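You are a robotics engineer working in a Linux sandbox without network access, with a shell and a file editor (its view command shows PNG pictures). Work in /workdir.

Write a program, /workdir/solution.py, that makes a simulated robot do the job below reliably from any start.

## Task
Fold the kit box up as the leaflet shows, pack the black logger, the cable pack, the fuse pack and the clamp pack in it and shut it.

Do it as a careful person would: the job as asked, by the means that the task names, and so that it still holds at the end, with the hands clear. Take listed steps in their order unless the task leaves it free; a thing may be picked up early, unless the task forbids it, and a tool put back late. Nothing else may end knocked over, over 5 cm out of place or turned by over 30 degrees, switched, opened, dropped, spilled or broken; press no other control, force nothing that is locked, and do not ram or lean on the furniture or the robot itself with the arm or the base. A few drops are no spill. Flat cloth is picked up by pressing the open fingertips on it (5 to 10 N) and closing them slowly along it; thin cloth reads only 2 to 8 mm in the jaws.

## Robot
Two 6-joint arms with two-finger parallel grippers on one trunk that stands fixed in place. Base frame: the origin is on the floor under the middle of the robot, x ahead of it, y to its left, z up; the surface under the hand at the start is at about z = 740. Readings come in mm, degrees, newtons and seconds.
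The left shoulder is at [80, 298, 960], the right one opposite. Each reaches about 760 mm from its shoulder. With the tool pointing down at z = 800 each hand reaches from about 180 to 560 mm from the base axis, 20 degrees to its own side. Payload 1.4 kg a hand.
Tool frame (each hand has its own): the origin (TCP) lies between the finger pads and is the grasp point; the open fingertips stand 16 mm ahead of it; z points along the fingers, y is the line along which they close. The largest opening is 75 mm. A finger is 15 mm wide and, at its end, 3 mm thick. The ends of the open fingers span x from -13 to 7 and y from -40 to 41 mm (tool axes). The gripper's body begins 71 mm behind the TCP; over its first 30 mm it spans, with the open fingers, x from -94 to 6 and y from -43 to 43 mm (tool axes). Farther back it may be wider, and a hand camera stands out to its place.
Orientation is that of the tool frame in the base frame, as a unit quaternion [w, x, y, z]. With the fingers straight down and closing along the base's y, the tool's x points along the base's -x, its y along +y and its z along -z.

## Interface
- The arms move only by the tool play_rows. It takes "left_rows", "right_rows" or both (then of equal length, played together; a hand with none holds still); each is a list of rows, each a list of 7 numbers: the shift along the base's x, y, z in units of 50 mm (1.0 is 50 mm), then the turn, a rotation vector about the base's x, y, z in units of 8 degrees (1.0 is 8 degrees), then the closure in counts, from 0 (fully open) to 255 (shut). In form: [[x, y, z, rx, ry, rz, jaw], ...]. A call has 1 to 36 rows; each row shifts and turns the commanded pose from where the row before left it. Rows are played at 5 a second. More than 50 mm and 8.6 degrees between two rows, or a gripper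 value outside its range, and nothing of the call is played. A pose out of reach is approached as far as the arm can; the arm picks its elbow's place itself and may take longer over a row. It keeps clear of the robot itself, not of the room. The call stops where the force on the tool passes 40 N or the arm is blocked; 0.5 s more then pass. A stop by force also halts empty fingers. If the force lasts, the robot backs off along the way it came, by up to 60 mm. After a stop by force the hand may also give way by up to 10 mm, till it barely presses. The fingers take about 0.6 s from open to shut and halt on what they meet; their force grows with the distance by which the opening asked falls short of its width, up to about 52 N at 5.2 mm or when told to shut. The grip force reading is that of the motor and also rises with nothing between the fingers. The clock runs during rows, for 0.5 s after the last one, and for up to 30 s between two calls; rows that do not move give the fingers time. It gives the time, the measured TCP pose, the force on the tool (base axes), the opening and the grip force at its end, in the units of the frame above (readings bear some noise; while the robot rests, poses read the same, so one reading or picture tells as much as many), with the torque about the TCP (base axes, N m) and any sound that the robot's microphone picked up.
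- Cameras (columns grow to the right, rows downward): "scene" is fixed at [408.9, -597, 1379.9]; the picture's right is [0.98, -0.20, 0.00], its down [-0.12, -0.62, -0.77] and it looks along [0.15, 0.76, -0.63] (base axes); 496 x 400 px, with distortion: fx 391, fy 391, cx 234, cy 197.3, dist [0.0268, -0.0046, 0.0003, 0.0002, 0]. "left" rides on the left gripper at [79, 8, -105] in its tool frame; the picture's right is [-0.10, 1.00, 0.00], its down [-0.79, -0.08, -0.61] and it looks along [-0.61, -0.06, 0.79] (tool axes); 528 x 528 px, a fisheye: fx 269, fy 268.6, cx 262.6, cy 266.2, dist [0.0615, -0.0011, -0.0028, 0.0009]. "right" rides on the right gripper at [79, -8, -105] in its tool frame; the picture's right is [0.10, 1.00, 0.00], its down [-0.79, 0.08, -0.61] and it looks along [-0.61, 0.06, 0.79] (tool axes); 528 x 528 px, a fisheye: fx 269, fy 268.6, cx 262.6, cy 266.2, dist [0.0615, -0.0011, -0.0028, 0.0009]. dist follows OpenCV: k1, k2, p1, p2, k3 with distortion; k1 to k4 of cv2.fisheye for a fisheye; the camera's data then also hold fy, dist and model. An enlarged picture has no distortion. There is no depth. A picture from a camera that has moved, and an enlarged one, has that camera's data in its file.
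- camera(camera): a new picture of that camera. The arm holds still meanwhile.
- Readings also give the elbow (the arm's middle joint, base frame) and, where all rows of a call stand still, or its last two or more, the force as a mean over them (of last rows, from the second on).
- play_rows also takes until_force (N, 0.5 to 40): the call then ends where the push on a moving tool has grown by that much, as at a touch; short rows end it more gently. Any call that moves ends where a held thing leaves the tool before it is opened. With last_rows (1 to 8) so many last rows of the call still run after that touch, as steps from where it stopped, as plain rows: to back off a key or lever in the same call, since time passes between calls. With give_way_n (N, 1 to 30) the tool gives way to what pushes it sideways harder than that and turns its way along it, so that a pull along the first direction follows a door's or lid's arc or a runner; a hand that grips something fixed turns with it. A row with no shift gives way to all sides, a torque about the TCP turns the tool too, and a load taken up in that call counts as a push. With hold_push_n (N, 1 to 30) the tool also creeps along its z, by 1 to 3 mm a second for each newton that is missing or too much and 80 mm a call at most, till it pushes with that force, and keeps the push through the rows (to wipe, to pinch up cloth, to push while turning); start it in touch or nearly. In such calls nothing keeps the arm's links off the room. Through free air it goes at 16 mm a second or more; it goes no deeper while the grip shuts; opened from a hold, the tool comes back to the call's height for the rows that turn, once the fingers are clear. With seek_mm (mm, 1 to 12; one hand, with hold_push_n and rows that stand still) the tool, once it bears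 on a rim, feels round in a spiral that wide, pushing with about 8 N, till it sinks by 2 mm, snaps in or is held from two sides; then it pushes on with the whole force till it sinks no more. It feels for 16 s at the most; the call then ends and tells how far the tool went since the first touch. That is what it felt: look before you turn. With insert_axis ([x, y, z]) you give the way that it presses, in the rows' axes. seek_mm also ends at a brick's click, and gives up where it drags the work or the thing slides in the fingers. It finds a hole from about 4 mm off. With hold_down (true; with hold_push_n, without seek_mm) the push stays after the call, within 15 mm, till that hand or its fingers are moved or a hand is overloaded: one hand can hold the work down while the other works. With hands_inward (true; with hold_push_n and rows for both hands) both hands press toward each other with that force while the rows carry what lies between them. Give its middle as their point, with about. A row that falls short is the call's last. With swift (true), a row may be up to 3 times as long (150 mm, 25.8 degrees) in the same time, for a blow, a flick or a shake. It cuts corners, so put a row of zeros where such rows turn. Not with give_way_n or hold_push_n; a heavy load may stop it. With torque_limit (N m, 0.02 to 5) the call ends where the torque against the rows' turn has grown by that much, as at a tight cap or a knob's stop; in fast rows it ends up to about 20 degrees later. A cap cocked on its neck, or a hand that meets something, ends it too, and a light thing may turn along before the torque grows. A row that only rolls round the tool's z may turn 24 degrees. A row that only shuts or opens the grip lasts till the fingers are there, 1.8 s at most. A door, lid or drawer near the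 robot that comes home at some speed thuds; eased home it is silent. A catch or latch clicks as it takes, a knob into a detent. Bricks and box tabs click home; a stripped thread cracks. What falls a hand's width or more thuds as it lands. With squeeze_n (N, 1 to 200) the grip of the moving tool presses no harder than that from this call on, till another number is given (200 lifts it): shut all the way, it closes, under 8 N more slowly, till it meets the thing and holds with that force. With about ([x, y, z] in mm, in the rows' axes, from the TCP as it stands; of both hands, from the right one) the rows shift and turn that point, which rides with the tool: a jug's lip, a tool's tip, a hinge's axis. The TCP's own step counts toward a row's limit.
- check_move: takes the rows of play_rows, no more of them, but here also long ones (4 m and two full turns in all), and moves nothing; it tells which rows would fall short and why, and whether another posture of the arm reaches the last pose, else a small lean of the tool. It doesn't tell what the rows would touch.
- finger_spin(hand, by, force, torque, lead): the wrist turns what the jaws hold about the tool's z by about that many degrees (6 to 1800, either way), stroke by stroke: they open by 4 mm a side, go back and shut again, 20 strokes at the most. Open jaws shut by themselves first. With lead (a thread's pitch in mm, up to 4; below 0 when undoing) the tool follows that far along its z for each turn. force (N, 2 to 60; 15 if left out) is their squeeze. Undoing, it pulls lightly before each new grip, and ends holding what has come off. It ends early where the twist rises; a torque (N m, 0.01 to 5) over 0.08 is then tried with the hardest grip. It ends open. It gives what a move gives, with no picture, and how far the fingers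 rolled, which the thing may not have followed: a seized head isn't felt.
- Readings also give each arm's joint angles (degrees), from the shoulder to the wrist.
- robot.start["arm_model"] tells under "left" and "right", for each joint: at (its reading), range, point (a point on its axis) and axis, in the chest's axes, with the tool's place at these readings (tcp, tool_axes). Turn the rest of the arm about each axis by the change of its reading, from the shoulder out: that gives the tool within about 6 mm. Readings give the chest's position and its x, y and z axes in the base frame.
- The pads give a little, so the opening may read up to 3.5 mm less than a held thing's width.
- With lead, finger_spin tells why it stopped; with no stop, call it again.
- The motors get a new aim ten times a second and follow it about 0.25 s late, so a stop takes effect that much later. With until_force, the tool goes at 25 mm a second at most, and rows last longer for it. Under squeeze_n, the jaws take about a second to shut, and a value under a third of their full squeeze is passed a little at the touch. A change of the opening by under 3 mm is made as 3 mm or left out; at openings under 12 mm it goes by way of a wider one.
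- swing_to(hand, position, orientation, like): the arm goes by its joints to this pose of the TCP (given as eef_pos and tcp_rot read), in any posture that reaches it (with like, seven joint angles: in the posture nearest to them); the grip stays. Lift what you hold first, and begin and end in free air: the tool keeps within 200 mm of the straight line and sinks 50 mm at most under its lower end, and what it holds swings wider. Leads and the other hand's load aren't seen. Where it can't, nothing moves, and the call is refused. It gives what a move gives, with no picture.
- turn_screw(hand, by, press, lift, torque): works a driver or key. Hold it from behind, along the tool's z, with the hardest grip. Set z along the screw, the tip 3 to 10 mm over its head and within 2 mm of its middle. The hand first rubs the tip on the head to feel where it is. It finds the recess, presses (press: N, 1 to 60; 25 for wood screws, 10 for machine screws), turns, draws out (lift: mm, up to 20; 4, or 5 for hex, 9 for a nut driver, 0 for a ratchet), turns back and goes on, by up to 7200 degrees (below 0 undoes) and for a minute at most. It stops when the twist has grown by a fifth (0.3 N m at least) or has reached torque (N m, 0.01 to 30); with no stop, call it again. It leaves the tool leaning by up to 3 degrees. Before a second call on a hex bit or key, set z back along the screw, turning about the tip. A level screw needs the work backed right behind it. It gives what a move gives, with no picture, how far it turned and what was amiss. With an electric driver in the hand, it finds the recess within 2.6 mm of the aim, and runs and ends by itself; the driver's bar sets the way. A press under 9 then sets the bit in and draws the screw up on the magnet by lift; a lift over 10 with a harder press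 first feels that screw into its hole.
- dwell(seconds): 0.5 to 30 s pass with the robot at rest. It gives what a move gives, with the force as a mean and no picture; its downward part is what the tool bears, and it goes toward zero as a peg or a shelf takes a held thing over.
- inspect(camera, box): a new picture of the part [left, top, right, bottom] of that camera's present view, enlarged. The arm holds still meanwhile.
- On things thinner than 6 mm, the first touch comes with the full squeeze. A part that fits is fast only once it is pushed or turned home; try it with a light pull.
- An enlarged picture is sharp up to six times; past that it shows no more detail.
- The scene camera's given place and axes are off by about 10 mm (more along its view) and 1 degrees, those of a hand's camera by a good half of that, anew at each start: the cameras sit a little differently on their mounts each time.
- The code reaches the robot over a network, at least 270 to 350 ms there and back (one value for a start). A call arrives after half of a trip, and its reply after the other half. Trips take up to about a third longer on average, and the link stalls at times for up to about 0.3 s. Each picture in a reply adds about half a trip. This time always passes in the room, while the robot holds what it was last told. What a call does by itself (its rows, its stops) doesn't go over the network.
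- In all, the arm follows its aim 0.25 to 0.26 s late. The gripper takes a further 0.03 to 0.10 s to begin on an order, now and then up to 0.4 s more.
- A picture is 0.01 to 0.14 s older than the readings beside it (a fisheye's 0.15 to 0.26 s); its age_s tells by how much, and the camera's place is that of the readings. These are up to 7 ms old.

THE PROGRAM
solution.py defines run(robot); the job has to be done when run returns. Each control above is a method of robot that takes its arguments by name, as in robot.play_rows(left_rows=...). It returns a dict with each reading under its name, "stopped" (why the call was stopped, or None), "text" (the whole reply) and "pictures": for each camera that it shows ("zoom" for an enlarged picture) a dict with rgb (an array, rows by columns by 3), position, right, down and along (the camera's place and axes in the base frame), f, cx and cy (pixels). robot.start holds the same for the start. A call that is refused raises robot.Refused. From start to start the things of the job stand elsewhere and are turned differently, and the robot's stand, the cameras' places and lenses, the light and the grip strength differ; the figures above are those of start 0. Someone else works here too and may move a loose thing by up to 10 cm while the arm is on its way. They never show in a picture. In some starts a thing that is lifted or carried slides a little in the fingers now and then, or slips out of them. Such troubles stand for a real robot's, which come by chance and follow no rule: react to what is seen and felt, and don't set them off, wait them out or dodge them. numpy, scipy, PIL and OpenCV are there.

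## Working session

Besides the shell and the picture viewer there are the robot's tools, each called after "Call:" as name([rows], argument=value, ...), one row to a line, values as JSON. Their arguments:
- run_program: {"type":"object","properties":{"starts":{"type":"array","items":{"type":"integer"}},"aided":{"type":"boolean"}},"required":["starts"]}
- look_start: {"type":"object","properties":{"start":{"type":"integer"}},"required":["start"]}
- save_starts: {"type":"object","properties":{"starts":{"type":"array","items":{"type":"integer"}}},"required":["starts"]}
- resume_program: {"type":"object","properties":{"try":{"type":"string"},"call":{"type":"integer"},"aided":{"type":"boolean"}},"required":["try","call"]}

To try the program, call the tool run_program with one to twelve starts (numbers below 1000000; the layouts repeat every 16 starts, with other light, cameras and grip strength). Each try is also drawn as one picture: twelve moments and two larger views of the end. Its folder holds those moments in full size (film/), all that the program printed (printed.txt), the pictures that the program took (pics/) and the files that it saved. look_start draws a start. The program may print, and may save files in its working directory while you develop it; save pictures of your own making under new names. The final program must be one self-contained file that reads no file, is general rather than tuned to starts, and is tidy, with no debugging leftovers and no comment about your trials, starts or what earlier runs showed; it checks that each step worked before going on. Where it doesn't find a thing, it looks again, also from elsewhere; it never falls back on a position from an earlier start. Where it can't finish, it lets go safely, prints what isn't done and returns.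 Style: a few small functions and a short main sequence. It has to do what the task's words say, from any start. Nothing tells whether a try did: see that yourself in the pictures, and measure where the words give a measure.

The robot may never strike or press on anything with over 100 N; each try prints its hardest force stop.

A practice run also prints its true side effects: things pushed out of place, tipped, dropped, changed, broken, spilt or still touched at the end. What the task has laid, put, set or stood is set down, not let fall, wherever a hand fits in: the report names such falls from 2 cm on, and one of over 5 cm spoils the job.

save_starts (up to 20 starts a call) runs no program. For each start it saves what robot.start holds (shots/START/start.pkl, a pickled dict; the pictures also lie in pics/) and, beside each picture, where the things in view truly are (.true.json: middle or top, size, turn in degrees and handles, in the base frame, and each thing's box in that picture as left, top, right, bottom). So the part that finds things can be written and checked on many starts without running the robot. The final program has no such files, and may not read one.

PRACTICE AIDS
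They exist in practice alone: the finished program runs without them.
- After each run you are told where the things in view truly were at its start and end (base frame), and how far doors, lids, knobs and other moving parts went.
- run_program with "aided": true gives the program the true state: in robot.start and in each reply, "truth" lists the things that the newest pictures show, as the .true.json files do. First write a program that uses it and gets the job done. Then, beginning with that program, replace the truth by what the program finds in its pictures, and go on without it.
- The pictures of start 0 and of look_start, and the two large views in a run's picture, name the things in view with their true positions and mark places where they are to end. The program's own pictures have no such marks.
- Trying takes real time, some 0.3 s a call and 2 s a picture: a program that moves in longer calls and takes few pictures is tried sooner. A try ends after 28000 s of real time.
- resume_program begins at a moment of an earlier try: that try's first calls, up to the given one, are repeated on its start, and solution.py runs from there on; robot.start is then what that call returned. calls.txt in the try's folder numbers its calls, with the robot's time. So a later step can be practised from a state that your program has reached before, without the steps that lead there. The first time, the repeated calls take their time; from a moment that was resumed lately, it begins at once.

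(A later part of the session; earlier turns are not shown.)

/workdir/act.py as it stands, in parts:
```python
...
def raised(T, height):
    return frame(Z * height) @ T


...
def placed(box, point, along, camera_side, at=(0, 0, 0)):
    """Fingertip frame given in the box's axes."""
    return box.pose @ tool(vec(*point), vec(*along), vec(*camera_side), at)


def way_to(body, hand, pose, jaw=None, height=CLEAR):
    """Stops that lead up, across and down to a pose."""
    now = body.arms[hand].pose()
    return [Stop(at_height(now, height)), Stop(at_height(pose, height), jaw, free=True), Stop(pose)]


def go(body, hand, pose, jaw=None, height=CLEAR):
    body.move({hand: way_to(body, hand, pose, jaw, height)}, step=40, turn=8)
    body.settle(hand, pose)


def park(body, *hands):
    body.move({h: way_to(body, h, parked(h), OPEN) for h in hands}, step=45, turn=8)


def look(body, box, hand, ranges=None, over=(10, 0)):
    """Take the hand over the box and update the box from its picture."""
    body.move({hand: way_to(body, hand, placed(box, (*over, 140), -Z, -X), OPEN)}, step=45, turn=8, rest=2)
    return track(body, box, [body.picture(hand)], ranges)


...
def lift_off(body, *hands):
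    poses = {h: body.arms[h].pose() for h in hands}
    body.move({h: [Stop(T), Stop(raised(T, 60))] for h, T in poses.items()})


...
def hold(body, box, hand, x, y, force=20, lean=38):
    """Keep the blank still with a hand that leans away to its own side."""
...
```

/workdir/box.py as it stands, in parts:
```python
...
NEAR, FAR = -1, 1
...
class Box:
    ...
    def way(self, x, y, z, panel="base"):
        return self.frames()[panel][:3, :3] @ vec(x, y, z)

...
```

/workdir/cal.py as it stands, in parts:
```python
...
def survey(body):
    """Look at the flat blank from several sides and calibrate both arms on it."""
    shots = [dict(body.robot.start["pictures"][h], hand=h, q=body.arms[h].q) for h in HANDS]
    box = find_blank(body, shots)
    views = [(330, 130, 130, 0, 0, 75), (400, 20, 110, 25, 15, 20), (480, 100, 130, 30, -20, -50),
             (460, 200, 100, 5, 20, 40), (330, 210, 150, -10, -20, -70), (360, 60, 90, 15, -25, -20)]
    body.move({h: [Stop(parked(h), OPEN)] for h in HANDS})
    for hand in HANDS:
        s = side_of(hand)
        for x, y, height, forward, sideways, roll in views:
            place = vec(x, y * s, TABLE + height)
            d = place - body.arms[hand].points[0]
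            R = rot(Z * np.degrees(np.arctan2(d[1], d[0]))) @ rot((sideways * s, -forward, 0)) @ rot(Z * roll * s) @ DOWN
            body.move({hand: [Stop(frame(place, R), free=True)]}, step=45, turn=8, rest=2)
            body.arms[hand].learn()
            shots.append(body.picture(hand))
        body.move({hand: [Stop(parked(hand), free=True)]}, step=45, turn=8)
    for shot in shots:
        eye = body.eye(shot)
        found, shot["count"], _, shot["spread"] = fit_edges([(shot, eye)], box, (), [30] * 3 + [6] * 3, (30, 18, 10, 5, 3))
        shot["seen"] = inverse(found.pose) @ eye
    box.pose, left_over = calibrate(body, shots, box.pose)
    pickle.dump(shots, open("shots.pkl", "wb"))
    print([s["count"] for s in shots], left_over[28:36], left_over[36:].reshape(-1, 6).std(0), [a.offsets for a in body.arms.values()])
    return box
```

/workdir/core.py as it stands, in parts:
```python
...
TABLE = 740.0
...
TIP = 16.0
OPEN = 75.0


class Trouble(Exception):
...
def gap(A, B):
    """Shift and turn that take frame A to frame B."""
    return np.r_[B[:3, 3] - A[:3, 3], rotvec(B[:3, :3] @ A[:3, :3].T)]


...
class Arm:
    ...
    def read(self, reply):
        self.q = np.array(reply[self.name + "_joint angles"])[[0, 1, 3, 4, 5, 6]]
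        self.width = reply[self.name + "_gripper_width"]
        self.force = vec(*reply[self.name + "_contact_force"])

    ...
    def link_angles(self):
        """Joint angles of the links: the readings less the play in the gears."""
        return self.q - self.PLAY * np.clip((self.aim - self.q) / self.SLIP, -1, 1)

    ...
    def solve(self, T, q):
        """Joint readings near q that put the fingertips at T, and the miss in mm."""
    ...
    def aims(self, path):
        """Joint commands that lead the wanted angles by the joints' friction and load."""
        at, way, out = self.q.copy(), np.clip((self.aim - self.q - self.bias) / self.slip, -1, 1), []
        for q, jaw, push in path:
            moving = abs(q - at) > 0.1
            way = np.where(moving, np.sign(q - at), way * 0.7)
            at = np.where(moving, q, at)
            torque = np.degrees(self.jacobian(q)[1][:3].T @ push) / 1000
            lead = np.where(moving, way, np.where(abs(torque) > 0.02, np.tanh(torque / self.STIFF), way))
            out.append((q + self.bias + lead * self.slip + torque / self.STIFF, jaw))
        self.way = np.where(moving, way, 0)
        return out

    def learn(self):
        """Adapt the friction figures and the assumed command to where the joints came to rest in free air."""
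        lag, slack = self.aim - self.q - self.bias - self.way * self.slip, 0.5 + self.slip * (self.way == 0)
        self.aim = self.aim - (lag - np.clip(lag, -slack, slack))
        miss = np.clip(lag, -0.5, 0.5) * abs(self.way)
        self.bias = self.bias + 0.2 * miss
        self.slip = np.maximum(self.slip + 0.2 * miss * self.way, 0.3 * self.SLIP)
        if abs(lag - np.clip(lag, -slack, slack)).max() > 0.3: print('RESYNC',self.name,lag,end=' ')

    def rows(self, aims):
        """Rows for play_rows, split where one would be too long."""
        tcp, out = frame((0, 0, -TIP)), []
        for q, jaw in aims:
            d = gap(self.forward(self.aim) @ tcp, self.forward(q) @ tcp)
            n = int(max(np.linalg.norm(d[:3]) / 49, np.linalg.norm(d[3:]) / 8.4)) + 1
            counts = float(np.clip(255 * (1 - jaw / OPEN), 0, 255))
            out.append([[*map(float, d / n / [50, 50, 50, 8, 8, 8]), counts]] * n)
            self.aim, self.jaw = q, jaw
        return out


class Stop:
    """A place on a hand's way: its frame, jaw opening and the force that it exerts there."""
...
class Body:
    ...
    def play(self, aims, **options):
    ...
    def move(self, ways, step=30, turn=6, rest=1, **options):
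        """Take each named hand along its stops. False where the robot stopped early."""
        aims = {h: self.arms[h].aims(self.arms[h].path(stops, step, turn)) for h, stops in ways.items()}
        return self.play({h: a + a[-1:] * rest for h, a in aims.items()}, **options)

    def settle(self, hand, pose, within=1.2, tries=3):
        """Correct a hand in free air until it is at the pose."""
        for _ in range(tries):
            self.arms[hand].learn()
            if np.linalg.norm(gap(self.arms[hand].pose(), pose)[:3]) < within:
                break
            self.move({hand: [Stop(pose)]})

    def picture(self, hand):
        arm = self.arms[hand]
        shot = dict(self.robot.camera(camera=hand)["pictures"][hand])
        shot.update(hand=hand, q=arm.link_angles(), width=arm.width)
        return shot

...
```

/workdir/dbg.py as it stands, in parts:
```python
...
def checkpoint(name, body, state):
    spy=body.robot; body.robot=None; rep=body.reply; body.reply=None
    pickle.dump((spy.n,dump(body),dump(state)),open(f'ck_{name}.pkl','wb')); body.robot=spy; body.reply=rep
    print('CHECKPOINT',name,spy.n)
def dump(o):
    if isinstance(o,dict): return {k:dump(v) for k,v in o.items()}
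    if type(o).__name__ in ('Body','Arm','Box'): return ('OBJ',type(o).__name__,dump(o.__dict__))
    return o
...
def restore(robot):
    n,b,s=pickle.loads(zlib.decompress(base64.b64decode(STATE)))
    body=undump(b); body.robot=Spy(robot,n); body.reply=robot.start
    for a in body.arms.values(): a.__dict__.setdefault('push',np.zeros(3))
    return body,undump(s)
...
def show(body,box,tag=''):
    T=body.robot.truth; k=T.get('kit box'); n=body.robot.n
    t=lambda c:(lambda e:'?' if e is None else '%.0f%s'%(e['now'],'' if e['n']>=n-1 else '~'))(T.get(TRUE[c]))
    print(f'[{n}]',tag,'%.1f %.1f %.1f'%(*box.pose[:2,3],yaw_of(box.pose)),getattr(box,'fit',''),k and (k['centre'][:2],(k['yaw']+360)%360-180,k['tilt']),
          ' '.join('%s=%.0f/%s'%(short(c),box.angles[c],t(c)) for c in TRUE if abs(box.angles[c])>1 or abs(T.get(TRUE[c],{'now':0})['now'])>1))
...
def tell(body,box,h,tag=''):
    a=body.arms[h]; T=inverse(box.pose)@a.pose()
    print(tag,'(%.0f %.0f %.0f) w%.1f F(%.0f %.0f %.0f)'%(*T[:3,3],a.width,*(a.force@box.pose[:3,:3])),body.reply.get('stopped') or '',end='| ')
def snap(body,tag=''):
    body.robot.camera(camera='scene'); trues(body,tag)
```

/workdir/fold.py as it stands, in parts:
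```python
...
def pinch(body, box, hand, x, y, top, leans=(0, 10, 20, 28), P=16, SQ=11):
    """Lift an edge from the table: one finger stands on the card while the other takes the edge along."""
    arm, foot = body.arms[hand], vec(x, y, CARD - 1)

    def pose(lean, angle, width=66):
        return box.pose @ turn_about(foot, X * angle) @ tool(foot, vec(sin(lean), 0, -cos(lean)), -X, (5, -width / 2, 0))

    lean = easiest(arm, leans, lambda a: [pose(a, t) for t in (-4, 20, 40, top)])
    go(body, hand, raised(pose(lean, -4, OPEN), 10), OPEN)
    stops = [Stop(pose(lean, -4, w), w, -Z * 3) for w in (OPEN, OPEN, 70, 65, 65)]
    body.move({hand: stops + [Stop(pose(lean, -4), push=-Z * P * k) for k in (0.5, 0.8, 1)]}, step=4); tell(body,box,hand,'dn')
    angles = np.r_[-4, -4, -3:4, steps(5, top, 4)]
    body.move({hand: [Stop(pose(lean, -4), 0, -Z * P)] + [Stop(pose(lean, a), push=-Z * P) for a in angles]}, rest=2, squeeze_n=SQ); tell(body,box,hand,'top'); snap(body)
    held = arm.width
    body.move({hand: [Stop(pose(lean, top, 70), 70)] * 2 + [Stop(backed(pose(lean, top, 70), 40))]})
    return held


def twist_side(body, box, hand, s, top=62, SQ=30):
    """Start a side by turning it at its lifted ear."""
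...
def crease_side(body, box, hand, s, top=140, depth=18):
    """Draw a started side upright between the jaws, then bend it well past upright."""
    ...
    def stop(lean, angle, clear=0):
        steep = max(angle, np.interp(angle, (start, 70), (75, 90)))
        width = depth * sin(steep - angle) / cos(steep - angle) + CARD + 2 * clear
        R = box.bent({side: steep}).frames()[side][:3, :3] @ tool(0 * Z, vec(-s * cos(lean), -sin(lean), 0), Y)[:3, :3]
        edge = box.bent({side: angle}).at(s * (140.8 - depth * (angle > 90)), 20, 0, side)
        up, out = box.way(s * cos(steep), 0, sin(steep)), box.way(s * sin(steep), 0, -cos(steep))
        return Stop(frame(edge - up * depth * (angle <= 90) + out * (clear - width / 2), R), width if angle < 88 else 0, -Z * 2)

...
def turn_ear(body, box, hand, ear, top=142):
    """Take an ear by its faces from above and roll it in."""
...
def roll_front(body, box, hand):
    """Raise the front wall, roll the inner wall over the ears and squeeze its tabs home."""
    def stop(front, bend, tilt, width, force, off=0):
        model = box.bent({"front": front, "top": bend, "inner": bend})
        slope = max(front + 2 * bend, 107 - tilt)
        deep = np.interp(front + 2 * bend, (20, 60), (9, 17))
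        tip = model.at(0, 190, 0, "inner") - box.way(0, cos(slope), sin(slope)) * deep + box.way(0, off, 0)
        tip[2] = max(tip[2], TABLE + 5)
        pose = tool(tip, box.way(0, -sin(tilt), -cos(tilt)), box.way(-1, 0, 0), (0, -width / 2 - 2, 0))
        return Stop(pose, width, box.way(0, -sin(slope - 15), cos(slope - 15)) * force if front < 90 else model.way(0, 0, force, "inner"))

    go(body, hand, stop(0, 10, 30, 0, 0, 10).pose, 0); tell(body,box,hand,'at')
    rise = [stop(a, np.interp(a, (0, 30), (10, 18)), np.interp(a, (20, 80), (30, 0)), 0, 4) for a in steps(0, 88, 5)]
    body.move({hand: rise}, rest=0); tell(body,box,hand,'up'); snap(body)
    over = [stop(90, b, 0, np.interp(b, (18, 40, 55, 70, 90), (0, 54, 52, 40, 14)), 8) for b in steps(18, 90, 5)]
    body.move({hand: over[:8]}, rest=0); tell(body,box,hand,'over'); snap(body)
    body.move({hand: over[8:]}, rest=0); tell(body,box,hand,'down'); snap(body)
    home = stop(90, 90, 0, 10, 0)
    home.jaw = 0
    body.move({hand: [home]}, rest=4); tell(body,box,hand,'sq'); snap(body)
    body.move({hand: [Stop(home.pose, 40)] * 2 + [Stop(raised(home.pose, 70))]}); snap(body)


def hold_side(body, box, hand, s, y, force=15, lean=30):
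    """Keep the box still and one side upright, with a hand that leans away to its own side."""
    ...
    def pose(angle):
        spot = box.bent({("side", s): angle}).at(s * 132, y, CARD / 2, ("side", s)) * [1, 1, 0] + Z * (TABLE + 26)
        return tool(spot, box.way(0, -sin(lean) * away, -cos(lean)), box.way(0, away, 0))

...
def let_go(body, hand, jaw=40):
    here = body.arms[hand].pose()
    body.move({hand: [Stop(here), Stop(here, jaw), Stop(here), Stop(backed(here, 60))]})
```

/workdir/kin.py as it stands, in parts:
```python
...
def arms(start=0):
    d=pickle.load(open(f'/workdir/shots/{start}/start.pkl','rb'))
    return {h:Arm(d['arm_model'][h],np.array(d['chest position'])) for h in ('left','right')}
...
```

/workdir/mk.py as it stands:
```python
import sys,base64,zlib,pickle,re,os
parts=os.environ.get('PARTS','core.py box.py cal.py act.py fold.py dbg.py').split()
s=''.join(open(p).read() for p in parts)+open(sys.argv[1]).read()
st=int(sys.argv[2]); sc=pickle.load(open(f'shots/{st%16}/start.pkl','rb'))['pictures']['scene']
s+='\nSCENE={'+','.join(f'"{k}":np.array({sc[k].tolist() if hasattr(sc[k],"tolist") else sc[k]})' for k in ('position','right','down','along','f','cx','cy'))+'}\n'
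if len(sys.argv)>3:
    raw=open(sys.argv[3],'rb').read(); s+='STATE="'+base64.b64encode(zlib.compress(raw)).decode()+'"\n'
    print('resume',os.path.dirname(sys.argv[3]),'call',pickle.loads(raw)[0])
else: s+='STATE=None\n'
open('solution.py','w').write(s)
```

Call:
resume_program(try="runs/034_start13", call=191, aided=true)

```text
start 13: the program ran to its end; ended at 507 s after 24 calls; force stops 0; side effects: none; picture: runs/035_start13/film.png
truly, at the start (base frame, mm): kit box middle [443.0, 120.0, 741.0], turned -173.0 degrees; black logger middle [343.0, -296.0, 749.0], turned 59.0 degrees; kit box inside top [443.0, 119.0, 743.0], turned -173.0 degrees; cable pack middle [537.0, -328.0, 749.0], turned 2.0 degrees; fuse pack middle [352.0, 429.0, 748.0], turned 20.0 degrees; clamp pack middle [482.0, 400.0, 749.0], turned -171.0 degrees; kit box right front ear middle [315.0, 218.0, 741.0], turned to -0.0 degrees (shut 90.0, open 0.0); kit box right side middle [328.0, 107.0, 741.0], turned to 0.0 degrees (shut 90.0, open 0.0); kit box right back ear middle [341.0, -3.0, 741.0], turned to 0.0 degrees (shut 90.0, open 0.0); kit box right lid wing middle [364.0, -111.0, 741.0], turned to 0.0 degrees (shut 90.0, open 0.0); kit box front wall middle [430.0, 231.0, 741.0], turned to -0.0 degrees (shut 90.0, open 0.0); kit box wall top middle [427.0, 258.0, 741.0], turned to -0.0 degrees (shut 90.0, open 0.0); kit box inner wall middle [423.0, 286.0, 741.0], turned to -0.0 degrees (shut 90.0, open 0.0); kit box back wall middle [456.0, 10.0, 741.0], turned to -0.0 degrees (shut 90.0, open 0.0); kit box lid middle [468.0, -96.0, 741.0], turned to 0.0 degrees (shut 90.0, open 0.0); kit box lid flap middle [480.0, -196.0, 741.0], turned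 to 0.0 degrees (shut 90.0, open 0.0)
truly, at the end (base frame, mm): kit box middle [391.0, 74.0, 742.0], turned 174.0 degrees; black logger middle [342.0, -306.0, 749.0], turned 61.0 degrees; kit box inside top [390.0, 72.0, 743.0], turned 174.0 degrees; cable pack middle [537.0, -328.0, 749.0], turned 2.0 degrees; fuse pack middle [352.0, 429.0, 748.0], turned 20.0 degrees; clamp pack middle [482.0, 400.0, 749.0], turned -171.0 degrees; kit box left side middle [488.0, 63.0, 765.0], turned to 75.4 degrees (shut 90.0, open 0.0); kit box left back ear middle [452.0, -25.0, 772.0], turned to 72.9 degrees (shut 90.0, open 0.0); kit box left front ear middle [470.0, 156.0, 772.0], turned to 75.8 degrees (shut 90.0, open 0.0); kit box right side middle [293.0, 84.0, 765.0], turned to 74.4 degrees (shut 90.0, open 0.0); kit box right back ear middle [309.0, -7.0, 772.0], turned to 77.4 degrees (shut 90.0, open 0.0); kit box right front ear middle [330.0, 171.0, 773.0], turned to 75.8 degrees (shut 90.0, open 0.0); kit box back wall middle [378.0, -37.0, 742.0], turned to 0.1 degrees (shut 90.0, open 0.0); kit box front wall middle [403.0, 184.0, 742.0], turned to -0.0 degrees (shut 90.0, open 0.0); kit box wall top middle [406.0, 212.0, 742.0], turned to 11.0 degrees (shut 90.0, open 0.0); kit box inner wall middle [409.0, 237.0, 751.0], turned to 9.5 degrees (shut 90.0, open 0.0)
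truly, parts that move: kit box right front ear turns from 90 (shut) to 0 (open) degrees: -0 at the start, -0 to 75.8 on the way, 75.8 at the end; kit box right side turns from 90 (shut) to 0 (open) degrees: 0 at the start, 0 to 89.9 on the way, 74.4 at the end; kit box right back ear turns from 90 (shut) to 0 (open) degrees: 0 at the start, 0 to 77.6 on the way, 77.4 at the end; kit box right lid wing turns from 90 (shut) to 0 (open) degrees: 0 at the start, 0 to 0.7 on the way, 0.7 at the end; kit box front wall turns from 90 (shut) to 0 (open) degrees: -0 at the start, -0.1 to 0.1 on the way, -0 at the end; kit box wall top turns from 90 (shut) to 0 (open) degrees: -0 at the start, -0 to 22.5 on the way, 11 at the end; kit box inner wall turns from 90 (shut) to 0 (open) degrees: -0 at the start, -0 to 29.4 on the way, 9.5 at the end; kit box back wall turns from 90 (shut) to 0 (open) degrees: -0 at the start, -0 to 0.1 on the way, 0.1 at the end
RESYNC right [ 0.  -0.6 -0.1 -0.9 -0.5 -0.7] hold (-94 -12 18) w2.1 F(0 1 16) | RESYNC left [-0.1  0.9 -1.   0.4 -0.6 -1.1] at (3 196 10) w0.0 F(-0 -0 1) | up (6 56 83) w0.0 F(-4 1 0) | [202]  ([390.0, 74.0, 741.0], -6.0, 0) top=11 inner=10 s-=90 fe-=76 be-=77 s+=75 fe+=76 be+=73
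over (-7 85 38) w53.9 F(0 -1 1) | [204]  ([390.0, 74.0, 741.0], -6.0, 0) top=11 inner=10 s-=90 fe-=76 be-=77 s+=75 fe+=76 be+=73
down (-5 118 17) w20.9 F(1 0 0) | [206]  ([390.0, 74.0, 741.0], -6.0, 0) top=11 inner=10 s-=90 fe-=76 be-=77 s+=75 fe+=76 be+=73
sq (4 87 23) w0.0 F(-0 0 -1) | [208]  ([390.0, 74.0, 741.0], -6.0, 0) top=11 inner=10 s-=90 fe-=76 be-=77 s+=75 fe+=76 be+=73
[210]  ([390.0, 74.0, 741.0], -6.0, 0) top=11 inner=10 s-=90 fe-=76 be-=77 s+=75 fe+=76 be+=73
hold (-94 -12 18) w2.1 F(-1 -1 16) | [215]  389.2 75.8 -5.6 (122, 211) ([391.0, 74.0], -6.0, 0) front=88/-0 top=90/11 inner=90/10 s-=75/74 fe-=90/76 be-=85/77 s+=76/75 fe+=90/76 be+=74/73
CHECKPOINT front 215
```

```bash
cd /workdir; python3 - <<'E'
s=open('act.py').read()
s=s.replace("    body.settle(hand, pose)\n\n\ndef park","    body.settle(hand, pose)\n    e=gap(pose,body.arms[hand].pose())[:3]\n    if np.linalg.norm(e)>2: print('OFF',hand,e,end=' ')\n\n\ndef park")
open('act.py','w').write(s)
s=open('fold.py').read()
s=s.replace("; snap(body)","",4)
s=s.replace("tip[2] = max(tip[2], TABLE + 5)","tip[2] = max(tip[2], TABLE + 4)").replace("(20, 60), (9, 17))","(20, 60), (13, 17))")
s=s.replace("stop(0, 10, 30, 0, 0, 10)","stop(0, 11, 30, 0, 0, 10)")
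open('fold.py','w').write(s)
E
grep -n "snap" fold.py | cut -c1-60
cat > e20.py <<'E'
def run(robot):
    body,box=restore(robot); L,R=body.arms['left'],body.arms['right']
    look(body,box,'left'); show(body,box)
    for s in (FAR,NEAR):
        if pinch(body,box,'left',111*s,77,58)<45: return
        box.angles['front ear',s]=28
        look(body,box,'left')
        twist_side(body,box,'left',s)
        box.angles['side',s]=29
        look(body,box,'left')
        crease_side(body,box,'left',s)
        box.angles.update({('side',s):75,('front ear',s):9})
        look(body,box,'left'); show(body,box)
    hold(body,box,'left',0,110,10)
    for s in (FAR,NEAR):
        turn_ear(body,box,'right',('back ear',s)); box.angles['back ear',s]=76
    park(body,'right'); lift_off(body,'left')
    look(body,box,'left'); show(body,box); park(body,'left')
    hold(body,box,'right',0,-110,10)
    for s in (FAR,NEAR):
        turn_ear(body,box,'left',('front ear',s)); box.angles['front ear',s]=76
    park(body,'left'); lift_off(body,'right'); park(body,'right')
    look(body,box,'left'); show(body,box)
    checkpoint('ears',body,box)
    if pinch(body,box,'left',-9,121,56,leans=(10,),P=18,SQ=12)<35: return
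    box.angles.update(top=10,inner=13)
    look(body,box,'left'); show(body,box); park(body,'left')
    checkpoint('lifted',body,box)
    hold_side(body,box,'right',NEAR,-10); tell(body,box,'right','hold')
    roll_front(body,box,'left')
    tell(body,box,'right','hold')
    park(body,'left'); let_go(body,'right'); park(body,'right')
    box.angles.update(front=90,top=90,inner=90)
    for s in (1,-1): box.angles.update({('side',s):90,('front ear',s):90})
    look(body,box,'left'); show(body,box)
    checkpoint('front',body,box)
E
python3 mk.py e20.py 13 runs/028_start13/ck_placed.pkl
```

```text
93:    body.move({hand: [Stop(blend(start, poses[0], t), 44 
111:    body.move({hand: rise}, rest=0); tell(body,box,hand,
113:    body.move({hand: over[:8]}, rest=0); tell(body,box,h
114:    body.move({hand: over[8:]}, rest=0); tell(body,box,h
117:    body.move({hand: [home]}, rest=4); tell(body,box,han
118:    body.move({hand: [Stop(home.pose, 40)] * 2 + [Stop(r
resume runs/028_start13 call 69
```

Call:
resume_program(try="runs/028_start13", call=69, aided=true)

```text
start 13: the program ran to its end; ended at 451 s after 110 calls; force stops 0; side effects: none; picture: runs/036_start13/film.png
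truly, at the start (base frame, mm): kit box middle [443.0, 120.0, 741.0], turned -173.0 degrees; black logger middle [343.0, -296.0, 749.0], turned 59.0 degrees; kit box inside top [443.0, 119.0, 743.0], turned -173.0 degrees; cable pack middle [537.0, -328.0, 749.0], turned 2.0 degrees; fuse pack middle [352.0, 429.0, 748.0], turned 20.0 degrees; clamp pack middle [482.0, 400.0, 749.0], turned -171.0 degrees; kit box right front ear middle [315.0, 218.0, 741.0], turned to -0.0 degrees (shut 90.0, open 0.0); kit box right side middle [328.0, 107.0, 741.0], turned to 0.0 degrees (shut 90.0, open 0.0); kit box right back ear middle [341.0, -3.0, 741.0], turned to 0.0 degrees (shut 90.0, open 0.0); kit box right lid wing middle [364.0, -111.0, 741.0], turned to 0.0 degrees (shut 90.0, open 0.0); kit box front wall middle [430.0, 231.0, 741.0], turned to -0.0 degrees (shut 90.0, open 0.0); kit box wall top middle [427.0, 258.0, 741.0], turned to -0.0 degrees (shut 90.0, open 0.0); kit box inner wall middle [423.0, 286.0, 741.0], turned to -0.0 degrees (shut 90.0, open 0.0); kit box back wall middle [456.0, 10.0, 741.0], turned to -0.0 degrees (shut 90.0, open 0.0); kit box lid middle [468.0, -96.0, 741.0], turned to 0.0 degrees (shut 90.0, open 0.0); kit box lid flap middle [480.0, -196.0, 741.0], turned to 0.0 degrees (shut 90.0, open 0.0)
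truly, at the end (base frame, mm): kit box middle [414.0, 71.0, 742.0], turned 177.0 degrees; black logger middle [345.0, -310.0, 749.0], turned 52.0 degrees; kit box inside top [414.0, 70.0, 743.0], turned 177.0 degrees; cable pack middle [537.0, -328.0, 749.0], turned 2.0 degrees; fuse pack middle [352.0, 429.0, 748.0], turned 20.0 degrees; clamp pack middle [482.0, 400.0, 749.0], turned -171.0 degrees; kit box front wall middle [420.0, 182.0, 742.0], turned to -0.0 degrees (shut 90.0, open 0.0); kit box wall top middle [421.0, 210.0, 742.0], turned to 0.6 degrees (shut 90.0, open 0.0); kit box right front ear middle [334.0, 165.0, 779.0], turned to 77.4 degrees (shut 90.0, open 0.0); kit box left front ear middle [490.0, 160.0, 773.0], turned to 70.1 degrees (shut 90.0, open 0.0); kit box inner wall middle [423.0, 238.0, 742.0], turned to -0.2 degrees (shut 90.0, open 0.0); kit box right side middle [307.0, 77.0, 760.0], turned to 50.0 degrees (shut 90.0, open 0.0); kit box left side middle [512.0, 66.0, 765.0], turned to 74.5 degrees (shut 90.0, open 0.0); kit box right back ear middle [323.0, -13.0, 777.0], turned to 76.9 degrees (shut 90.0, open 0.0); kit box left back ear middle [482.0, -23.0, 772.0], turned to 75.4 degrees (shut 90.0, open 0.0); kit box back wall middle [408.0, -40.0, 741.0], turned to 0.0 degrees (shut 90.0, open 0.0)
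truly, parts that move: kit box right front ear turns from 90 (shut) to 0 (open) degrees: -0 at the start, -0 to 143.2 on the way, 77.4 at the end; kit box right side turns from 90 (shut) to 0 (open) degrees: 0 at the start, 0 to 94.5 on the way, 50 at the end; kit box right back ear turns from 90 (shut) to 0 (open) degrees: 0 at the start, 0 to 142.7 on the way, 76.9 at the end; kit box right lid wing turns from 90 (shut) to 0 (open) degrees: 0 at the start, 0 to 0.7 on the way, 0.6 at the end; kit box front wall turns from 90 (shut) to 0 (open) degrees: -0 at the start, -0.6 to 0.3 on the way, -0 at the end; kit box wall top turns from 90 (shut) to 0 (open) degrees: -0 at the start, -0 to 0.9 on the way, 0.6 at the end; kit box inner wall turns from 90 (shut) to 0 (open) degrees: -0 at the start, -0.2 to 1.3 on the way, -0.2 at the end; kit box back wall turns from 90 (shut) to 0 (open) degrees: -0 at the start, -0.6 to 0.7 on the way, 0 at the end
[71]  379.9 97.9 1.1 (194, 241) ([384.0, 94.0], 0.0, 0) 
dn (114 117 3) w64.8 F(0 -2 18) | top (114 98 31) w54.5 F(-4 3 14) | RESYNC left [-0.  -0.6  0.4 -1.1 -0.9 -0.5] OFF left [ 0.8  0.1 -2.4] sq (117 110 7) w42.8 F(4 1 1) | top (100 108 29) w42.8 F(-1 1 6) | RESYNC left [-0.1  0.4  0.8 -0.1 -0.3 -0. ] RESYNC left [ 0.   0.1 -1.1  0.6  0.3 -0.6] OFF left [ 5.1 -1.   5.6] sq35 (92 22 37) w5.2 F(4 1 1) | top (69 14 27) w2.1 F(1 1 5) | [99]  395.9 97.9 0.3 (182, 235) ([399.0, 92.0], 0.0, 0) inner=0/1 be-=0/1 s+=75/74 fe+=8/7 be+=0/-1
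RESYNC left [-0.7 -0.2  0.5 -1.4 -1.5 -0.7] RESYNC left [-0.5  0.9  0.2  0.2 -0.9 -0.1] OFF left [ 2.9 -0.7  2.2] dn (-105 115 2) w65.1 F(1 -1 18) | top (-106 98 32) w53.3 F(-3 3 13) | RESYNC left [ 0.2 -1.4  0.7 -1.3  0.   0.3] RESYNC left [0.1 1.  0.5 0.6 0.6 0.2] sq (-116 110 7) w42.8 F(0 1 0) | top (-82 103 26) w42.8 F(-3 1 6) | RESYNC left [ 1.2 -1.  -0.4 -0.8 -0.3  1.2] RESYNC left [ 1.  -0.8 -0.3 -0.8 -0.1  1.4] RESYNC left [0.3 0.4 1.2 1.3 0.9 0.5] sq20 (-90 16 37) w6.9 F(-5 0 4) | top (-59 14 47) w7.0 F(-0 1 10) | [127]  414.9 81.9 -0.7 (178, 217) ([416.0, 75.0], -1.0, 0) inner=0/1 s-=52/50 fe-=9/25 s+=74/73 fe+=9/8 be+=0/-1
RESYNC left [-0.5  0.4 -1.1  1.  -0.1 -1.3] OFF left [ 0.4 -1.5  2.2] ear 20 -1.0 31.250900300682186
RESYNC right [ 0.1 -2.6  3.7 -1.6  0.2 -0.8] RESYNC right [ 0.1  1.7 -2.   1.  -0.2  0.6] OFF right [-18.6 -11.2  -4.6] top (55 -61 27) w2.2 F(-4 -1 -2) | [138]  ([411.0, 70.0, 742.0], -4.0, 0) s-=50 fe-=25 s+=86 fe+=8 be+=139
ear 20 1.0 5.0162433766235385e-05
top (-78 -56 40) w2.0 F(-5 -5 2) | [145]  ([412.0, 71.0, 742.0], -3.0, 0) s-=90 fe-=25 be-=143 s+=73 fe+=8 be+=76
[150]  408.4 76.2 -3.0 (158, 203) ([412.0, 71.0], -3.0, 0) s-=51/49 fe-=10/25 be-=77/77 s+=73/73 fe+=9/8 be+=75/76
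RESYNC right [-0.  -0.2  1.4 -2.3 -0.7 -0.2] ear 5 1.0 0.0001890181085472826
RESYNC left [ 0.1 -1.   2.4 -1.4 -0.2  0.2] top (65 69 33) w2.5 F(3 2 0) | [160]  ([409.0, 72.0, 743.0], -1.0, 1) s-=49~ fe-=25~ be-=77 s+=83 fe+=128 be+=76
ear 5 -1.0 5.701975851876394e-05
RESYNC left [-0.9 -0.5  1.  -2.4 -1.3  0.4] top (-72 53 33) w2.2 F(1 -3 -1) | [167]  ([412.0, 73.0, 741.0], -2.0, 0) s-=87 fe-=143 be-=77 s+=75~ fe+=70~ be+=76
[173]  411.0 78.8 -2.4 (206, 231) ([414.0, 74.0], -3.0, 0) s-=51/50 fe-=78/78 be-=78/77 s+=75/74 fe+=73/70 be+=76/76
CHECKPOINT ears 173
dn (-6 159 2) w64.7 F(-0 -1 19) | top (-5 136 10) w5.5 F(-2 3 6) |
```

```bash
cd /workdir; python3 - <<'E'
s=open('core.py').read()
old=s[s.index("    def learn(self):"):s.index("    def rows(self, aims):")]
new='''    def learn(self):
        """Adapt the friction figures to where the joints came to rest in free air."""
        lag = (self.aim - self.q - self.bias - self.way * self.slip) * abs(self.way)
        LAGS.append((self.name, self.q.copy(), self.way.copy(), self.aim - self.q))
        miss = np.clip(lag, -0.6, 0.6)
        self.bias = self.bias + 0.2 * miss
        self.slip = np.maximum(self.slip + 0.2 * miss * self.way, 0.3 * self.SLIP)

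'''
s=s.replace(old,new).replace('OPEN = 75.0\n','OPEN = 75.0\nLAGS = []\n')
open('core.py','w').write(s)
E
cat > e21.py <<'E'
def run(robot):
    body,box=restore(robot); L,R=body.arms['left'],body.arms['right']
    rng=np.random.default_rng(1); log=[]
    for i in range(24):
        s=(1,-1)[i%2]
        T=placed(box,(rng.uniform(-110,110),rng.uniform(-20,150),30),(rng.uniform(-.2,.3),rng.uniform(-.6,0),-1),(-X,Y)[i//2%2])
        stops=way_to(body,'left',T,40)
        if i//4%2:
            body.move({'left':stops[:2]+[Stop(raised(T,12)),Stop(raised(T,6)),Stop(raised(T,2.5)),Stop(T)]},step=40,turn=8)
        else: body.move({'left':stops},step=40,turn=8)
        o=[]
        for k in range(4):
            e=gap(T,L.pose()); o.append('%.1f'%np.linalg.norm(e[:3]))
            log.append((i,k,L.q.copy(),L.aim.copy(),L.way.copy(),L.solve(T,L.q)[0],L.slip.copy(),L.bias.copy(),e))
            L.learn()
            if k<3: body.move({'left':[Stop(T)]})
        print('FS'[i//4%2],*o,end=' | ')
    pickle.dump(log,open('log.pkl','wb'))
E
python3 mk.py e21.py 13 runs/028_start13/ck_placed.pkl
```

```text
resume runs/028_start13 call 69
```

Call:
resume_program(try="runs/028_start13", call=69)

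```text
start 13: the program ran to its end; ended at 344 s after 96 calls; force stops 0; side effects: none; picture: runs/037_start13/film.png
truly, at the start (base frame, mm): kit box middle [443.0, 120.0, 741.0], turned -173.0 degrees; black logger middle [343.0, -296.0, 749.0], turned 59.0 degrees; kit box inside top [443.0, 119.0, 743.0], turned -173.0 degrees; cable pack middle [537.0, -328.0, 749.0], turned 2.0 degrees; fuse pack middle [352.0, 429.0, 748.0], turned 20.0 degrees; clamp pack middle [482.0, 400.0, 749.0], turned -171.0 degrees; kit box right front ear middle [315.0, 218.0, 741.0], turned to -0.0 degrees (shut 90.0, open 0.0); kit box right side middle [328.0, 107.0, 741.0], turned to 0.0 degrees (shut 90.0, open 0.0); kit box right back ear middle [341.0, -3.0, 741.0], turned to 0.0 degrees (shut 90.0, open 0.0); kit box right lid wing middle [364.0, -111.0, 741.0], turned to 0.0 degrees (shut 90.0, open 0.0); kit box front wall middle [430.0, 231.0, 741.0], turned to -0.0 degrees (shut 90.0, open 0.0); kit box wall top middle [427.0, 258.0, 741.0], turned to -0.0 degrees (shut 90.0, open 0.0); kit box inner wall middle [423.0, 286.0, 741.0], turned to -0.0 degrees (shut 90.0, open 0.0); kit box back wall middle [456.0, 10.0, 741.0], turned to -0.0 degrees (shut 90.0, open 0.0); kit box lid middle [468.0, -96.0, 741.0], turned to 0.0 degrees (shut 90.0, open 0.0); kit box lid flap middle [480.0, -196.0, 741.0], turned to 0.0 degrees (shut 90.0, open 0.0)
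truly, at the end (base frame, mm): kit box middle [384.0, 94.0, 742.0], turned -180.0 degrees; black logger middle [343.0, -296.0, 749.0], turned 59.0 degrees; kit box inside top [384.0, 93.0, 743.0], turned -180.0 degrees; cable pack middle [537.0, -328.0, 749.0], turned 2.0 degrees; fuse pack middle [352.0, 429.0, 748.0], turned 20.0 degrees; clamp pack middle [482.0, 400.0, 749.0], turned -171.0 degrees; kit box right side middle [268.0, 94.0, 742.0], turned to 0.1 degrees (shut 90.0, open 0.0); kit box back wall middle [385.0, -17.0, 742.0], turned to -0.1 degrees (shut 90.0, open 0.0); kit box right back ear middle [269.0, -17.0, 742.0], turned to 0.0 degrees (shut 90.0, open 0.0); kit box front wall middle [383.0, 206.0, 742.0], turned to 0.0 degrees (shut 90.0, open 0.0); kit box left side middle [500.0, 95.0, 742.0], turned to 0.0 degrees (shut 90.0, open 0.0); kit box right front ear middle [267.0, 206.0, 742.0], turned to 0.1 degrees (shut 90.0, open 0.0); kit box wall top middle [383.0, 234.0, 742.0], turned to 0.4 degrees (shut 90.0, open 0.0); kit box left back ear middle [501.0, -16.0, 742.0], turned to 0.0 degrees (shut 90.0, open 0.0); kit box inner wall middle [383.0, 261.0, 742.0], turned to -0.0 degrees (shut 90.0, open 0.0); kit box left front ear middle [499.0, 208.0, 742.0], turned to 0.0 degrees (shut 90.0, open 0.0)
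truly, parts that move: kit box right front ear turns from 90 (shut) to 0 (open) degrees: -0 at the start, -0 to 0.1 on the way, 0.1 at the end; kit box right side turns from 90 (shut) to 0 (open) degrees: 0 at the start, 0 to 0.1 on the way, 0.1 at the end; kit box right back ear turns from 90 (shut) to 0 (open) degrees: 0 at the start, 0 to 0 on the way, 0 at the end; kit box right lid wing turns from 90 (shut) to 0 (open) degrees: 0 at the start, 0 to 0.3 on the way, 0.3 at the end; kit box front wall turns from 90 (shut) to 0 (open) degrees: -0 at the start, -0 to -0 on the way, 0 at the end; kit box wall top turns from 90 (shut) to 0 (open) degrees: -0 at the start, -0 to 0.4 on the way, 0.4 at the end; kit box inner wall turns from 90 (shut) to 0 (open) degrees: -0 at the start, -0 to -0 on the way, -0 at the end; kit box back wall turns from 90 (shut) to 0 (open) degrees: -0 at the start, -0.1 to -0 on the way, -0.1 at the end
F 5.4 2.9 2.5 2.1 | F 7.0 2.4 1.5 1.3 | F 5.4 2.7 2.7 2.3 | F 4.1 5.1 3.1 1.2 | S 1.8 1.6 1.2 2.1 | S 6.8 4.2 1.7 1.0 | S 2.5 2.1 1.8 1.9 | S 5.1 8.0 5.9 7.0 | F 5.8 2.7 1.0 1.1 | F 4.5 0.3 0.9 0.7 | F 6.4 3.2 3.9 3.2 | F 4.9 5.4 2.8 0.5 | S 1.3 0.9 1.0 1.2 | S 0.8 1.1 1.1 0.4 | S 2.0 3.7 3.3 1.5 | S 4.2 2.7 3.0 0.7 | F 4.8 3.0 0.4 0.7 | F 6.5 2.2 1.8 2.3 | F 4.8 2.8 2.2 3.6 | F 4.0 6.2 3.9 4.1 | S 2.4 2.4 2.1 1.2 | S 2.8 2.6 1.6 0.9 | S 0.6 1.2 0.9 2.5 | S 4.4 0.6 0.9 1.9 |
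```

```bash
cd /workdir; cat > a16.py <<'E'
import pickle,numpy as np
np.set_printoptions(precision=2,suppress=True,linewidth=200)
log=pickle.load(open('runs/037_start13/log.pkl','rb'))
for j in range(6):
    o=[]
    for sg in (1,-1):
        for name,sel in (('fast',lambda r:r[1]==0 and r[0]//4%2==0),('slow',lambda r:r[1]==0 and r[0]//4%2),('set',lambda r:r[1]>0)):
            v=np.array([(r[3]-r[2])[j] for r in log if sel(r) and r[4][j]==sg])
            o.append('%s%+d %.2f±%.2f(%d)'%(name,sg,v.mean(),v.std(),len(v)) if len(v) else name+' --')
    print(j,*o)
for i in (7,10,19):
  for r in log:
    if r[0]==i: print(i,r[1],'err',r[5]-r[2],'lag',r[3]-r[2],'e',r[8][:3].round(1))
  print(r[2],r[6],r[7])
E
python3 a16.py
```

```text
0 fast -- slow -- set+1 0.54±0.18(17) fast -- slow -- set-1 -0.38±0.13(21)
1 fast+1 0.82±0.29(12) slow+1 1.25±0.33(12) set+1 1.26±0.29(28) fast -- slow -- set-1 -2.14±0.36(30)
2 fast+1 0.56±0.30(12) slow+1 0.87±0.33(11) set+1 1.10±0.27(25) fast -- slow -- set-1 -0.91±0.31(28)
3 fast -- slow -- set+1 1.06±0.33(26) fast-1 -1.46±0.36(12) slow-1 -1.04±0.33(12) set-1 -1.35±0.32(25)
4 fast -- slow -- set+1 1.30±0.16(24) fast -- slow -- set-1 -1.08±0.13(18)
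5 fast -- slow -- set+1 0.81±0.14(20) fast -- slow -- set-1 -0.81±0.09(16)
7 0 err [-0.15 -0.82 -0.24  0.17 -0.25  0.01] lag [-0.16  0.57  0.97 -1.09 -0.36 -0.15] e [-3.6  0.3 -3.7]
7 1 err [ 0.25  0.98  0.86 -0.93  0.05  0.01] lag [-0.16 -1.5  -0.33  0.42 -1.04 -0.1 ] e [5.5 0.5 5.7]
7 2 err [-0.15 -0.22 -0.64  0.07  0.15  0.01] lag [ 0.41  0.93  0.47 -1.12 -0.55 -0.07] e [-5.4 -0.  -2.4]
7 3 err [ 0.05  1.18  0.26  0.07 -0.15  0.01] lag [-0.27 -1.06 -0.69 -0.72  1.1  -0.04] e [ 4.9 -0.5  4.9]
[ 34.6  32.5 108.7  29.4  69.6 -54.8] [0.52 1.59 1.07 1.27 1.28 0.77] [ 0.11 -0.36  0.13 -0.18  0.17  0.03]
10 0 err [-0.47 -0.73  0.35 -0.49  0.4  -0.49] lag [-0.56  0.5   0.78 -1.58  1.02 -0.89] e [-3.3 -4.8 -2.5]
10 1 err [-0.27 -0.33  0.35  0.11 -0.   -0.19] lag [-0.55 -2.32  0.92 -1.18  1.18 -0.98] e [ 1.  -3.  -0.8]
10 2 err [-0.27 -0.13  0.35  0.01 -0.   -0.09] lag [-0.66 -2.25  1.06  1.09  0.85 -0.95] e [ 2.4 -3.1  0.5]
10 3 err [ 0.03 -0.13  0.35  0.01  0.1   0.01] lag [-0.47 -2.3   1.2   0.74  0.72 -0.64] e [ 2.7 -1.5  0.5]
[ 34.6  32.5 108.7  29.4  69.6 -54.8] [0.52 1.59 1.07 1.27 1.28 0.77] [ 0.11 -0.36  0.13 -0.18  0.17  0.03]
19 0 err [-0.17 -0.13 -0.34 -0.1   0.34 -0.12] lag [ 0.25  0.71  0.92 -1.89  1.04  0.36] e [-3.4 -0.9 -1.9]
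19 1 err [ 0.13  0.77  0.26  0.2   0.04 -0.02] lag [-0.27 -1.64 -0.43 -1.22  1.35 -0.81] e [ 3.8 -1.6  4.7]
19 2 err [-0.27  0.47  0.16 -0.9   0.14 -0.02] lag [ 0.43  1.26  1.28 -0.01  1.11 -0.56] e [-0.6 -1.7  3.5]
19 3 err [ 0.13  0.27  0.16  0.   -0.16 -0.02] lag [-0.22  1.25  1.35 -1.83  1.17 -0.4 ] e [ 2.6 -0.4  3.1]
[ 34.6  32.5 108.7  29.4  69.6 -54.8] [0.52 1.59 1.07 1.27 1.28 0.77] [ 0.11 -0.36  0.13 -0.18  0.17  0.03]
```

```bash
cd /workdir; python3 - <<'E'
s=open('core.py').read()
old=s[s.index("    def learn(self):"):s.index("    def rows(self, aims):")]
new='''    def correction(self, pose, stuck):
        """Joint commands for a small step to a pose. They rather fall short than overshoot."""
        miss = self.solve(pose, self.q)[0] - self.link_angles()
        lead = np.maximum((self.aim - self.q - self.bias) * np.sign(miss) + 0.2 * stuck, 0.8 * self.slip)
        return np.where(abs(miss) > 0.12, self.q + self.bias + miss + np.sign(miss) * lead, self.aim)

    def learn(self, way):
        """Adapt the friction figures and the assumed command to joints that have just crept this way."""
        lag = (self.aim - self.q - self.bias - way * self.slip) * abs(way)
        miss = np.clip(lag, -0.8, 0.8)
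        self.aim = self.aim - (lag - miss)
        self.bias = self.bias + 0.15 * miss
        self.slip = np.maximum(self.slip + 0.15 * miss * way, 0.3 * self.SLIP)
        if abs(lag - miss).max() > 0.3: print('RESYNC', self.name, lag, end=' ')

'''
s=s.replace(old,new).replace('LAGS = []\n','').replace("        self.way = np.where(moving, way, 0)\n","")
old=s[s.index("    def settle(self"):s.index("    def picture(self")]
new='''    def settle(self, hand, pose, within=1.5, tries=4):
        """Correct a hand in free air until it is at the pose."""
        arm, stuck = self.arms[hand], np.zeros(6)
        for _ in range(tries):
            if np.linalg.norm(gap(arm.pose(), pose)[:3]) < within:
                break
            before = arm.q
            if not self.play({hand: [(arm.correction(pose, stuck), arm.jaw)] * 2}):
                break
            stuck = abs(arm.q - before) < 0.15
            arm.learn(np.sign(arm.q - before) * ~stuck)

'''
open('core.py','w').write(s.replace(old,new))
s=open('cal.py').read()
open('cal.py','w').write(s.replace("            body.arms[hand].learn()\n",""))
s=open('act.py').read()
s=s.replace("""    body.move({hand: way_to(body, hand, pose, jaw, height)}, step=40, turn=8)
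""","""    slowly = [Stop(raised(pose, h)) for h in (6, 2.5, 0)]
    body.move({hand: way_to(body, hand, raised(pose, 14), jaw, height) + slowly}, step=40, turn=8)
""")
open('act.py','w').write(s)
E
cat > e21.py <<'E'
def run(robot):
    body,box=restore(robot); L,R=body.arms['left'],body.arms['right']
    rng=np.random.default_rng(1); log=[]
    for i in range(20):
        s=(1,-1)[i%2]
        T=placed(box,(rng.uniform(-110,110),rng.uniform(-20,150),30),(rng.uniform(-.2,.3),rng.uniform(-.6,0),-1),(-X,Y)[i//2%2])
        n=body.robot.n; go(body,'left',T,40)
        e=gap(T,L.pose()); print('%d %.1f %.1f'%(body.robot.n-n-1,np.linalg.norm(e[:3]),np.linalg.norm(e[3:])),end='|')
    print(L.slip,L.bias)
E
python3 mk.py e21.py 13 runs/028_start13/ck_placed.pkl
```

```text
resume runs/028_start13 call 69
```

Call:
resume_program(try="runs/028_start13", call=69)

```text
start 13: the program ran to its end; ended at 309 s after 73 calls; force stops 0; side effects: none; picture: runs/038_start13/film.png
truly, at the start (base frame, mm): kit box middle [443.0, 120.0, 741.0], turned -173.0 degrees; black logger middle [343.0, -296.0, 749.0], turned 59.0 degrees; kit box inside top [443.0, 119.0, 743.0], turned -173.0 degrees; cable pack middle [537.0, -328.0, 749.0], turned 2.0 degrees; fuse pack middle [352.0, 429.0, 748.0], turned 20.0 degrees; clamp pack middle [482.0, 400.0, 749.0], turned -171.0 degrees; kit box right front ear middle [315.0, 218.0, 741.0], turned to -0.0 degrees (shut 90.0, open 0.0); kit box right side middle [328.0, 107.0, 741.0], turned to 0.0 degrees (shut 90.0, open 0.0); kit box right back ear middle [341.0, -3.0, 741.0], turned to 0.0 degrees (shut 90.0, open 0.0); kit box right lid wing middle [364.0, -111.0, 741.0], turned to 0.0 degrees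 (shut 90.0, open 0.0); kit box front wall middle [430.0, 231.0, 741.0], turned to -0.0 degrees (shut 90.0, open 0.0); kit box wall top middle [427.0, 258.0, 741.0], turned to -0.0 degrees (shut 90.0, open 0.0); kit box inner wall middle [423.0, 286.0, 741.0], turned to -0.0 degrees (shut 90.0, open 0.0); kit box back wall middle [456.0, 10.0, 741.0], turned to -0.0 degrees (shut 90.0, open 0.0); kit box lid middle [468.0, -96.0, 741.0], turned to 0.0 degrees (shut 90.0, open 0.0); kit box lid flap middle [480.0, -196.0, 741.0], turned to 0.0 degrees (shut 90.0, open 0.0)
truly, at the end (base frame, mm): kit box middle [384.0, 94.0, 742.0], turned -180.0 degrees; black logger middle [343.0, -296.0, 749.0], turned 59.0 degrees; kit box inside top [384.0, 93.0, 743.0], turned -180.0 degrees; cable pack middle [537.0, -328.0, 749.0], turned 2.0 degrees; fuse pack middle [352.0, 429.0, 748.0], turned 20.0 degrees; clamp pack middle [482.0, 400.0, 749.0], turned -171.0 degrees; kit box wall top middle [383.0, 234.0, 742.0], turned to 0.4 degrees (shut 90.0, open 0.0); kit box front wall middle [383.0, 206.0, 742.0], turned to 0.0 degrees (shut 90.0, open 0.0); kit box inner wall middle [383.0, 261.0, 742.0], turned to -0.0 degrees (shut 90.0, open 0.0); kit box left front ear middle [499.0, 208.0, 742.0], turned to 0.0 degrees (shut 90.0, open 0.0); kit box right front ear middle [267.0, 206.0, 742.0], turned to 0.1 degrees (shut 90.0, open 0.0); kit box left side middle [500.0, 95.0, 742.0], turned to 0.0 degrees (shut 90.0, open 0.0); kit box right side middle [268.0, 94.0, 742.0], turned to 0.1 degrees (shut 90.0, open 0.0); kit box back wall middle [385.0, -17.0, 742.0], turned to -0.1 degrees (shut 90.0, open 0.0); kit box lid flap middle [386.0, -224.0, 742.0], turned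 to 0.2 degrees (shut 90.0, open 0.0); kit box left back ear middle [501.0, -16.0, 742.0], turned to 0.0 degrees (shut 90.0, open 0.0)
truly, parts that move: kit box right front ear turns from 90 (shut) to 0 (open) degrees: -0 at the start, -0 to 0.1 on the way, 0.1 at the end; kit box right side turns from 90 (shut) to 0 (open) degrees: 0 at the start, 0 to 0.1 on the way, 0.1 at the end; kit box right back ear turns from 90 (shut) to 0 (open) degrees: 0 at the start, 0 to 0 on the way, 0 at the end; kit box right lid wing turns from 90 (shut) to 0 (open) degrees: 0 at the start, 0 to 0.3 on the way, 0.3 at the end; kit box front wall turns from 90 (shut) to 0 (open) degrees: -0 at the start, -0 to -0 on the way, 0 at the end; kit box wall top turns from 90 (shut) to 0 (open) degrees: -0 at the start, -0 to 0.4 on the way, 0.4 at the end; kit box inner wall turns from 90 (shut) to 0 (open) degrees: -0 at the start, -0 to -0 on the way, -0 at the end; kit box back wall turns from 90 (shut) to 0 (open) degrees: -0 at the start, -0.1 to -0 on the way, -0.1 at the end
2 1.3 0.3|OFF left [ 2.3 -2.6  2. ] 4 4.0 0.7|OFF left [ 0.9 -1.9  0.6] 4 2.2 0.5|OFF left [ 4.  -1.5  3.1] 4 5.3 0.5|3 1.2 0.3|4 1.5 0.3|3 1.5 0.1|2 0.8 0.6|0 0.5 0.8|3 0.8 0.4|3 0.7 0.2|2 1.2 0.2|3 0.6 0.3|0 0.8 0.8|OFF left [ 3.8 -1.3  2.1] 4 4.6 0.8|1 1.4 0.5|2 0.6 0.3|OFF left [ 0.1  2.  -0.4] 4 2.1 0.6|2 0.5 0.3|3 1.0 0.5|[0.5 1.3 0.9 1.1 1.2 0.8] [ 0.1  0.2 -0.1 -0.1  0.1  0.1]
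```

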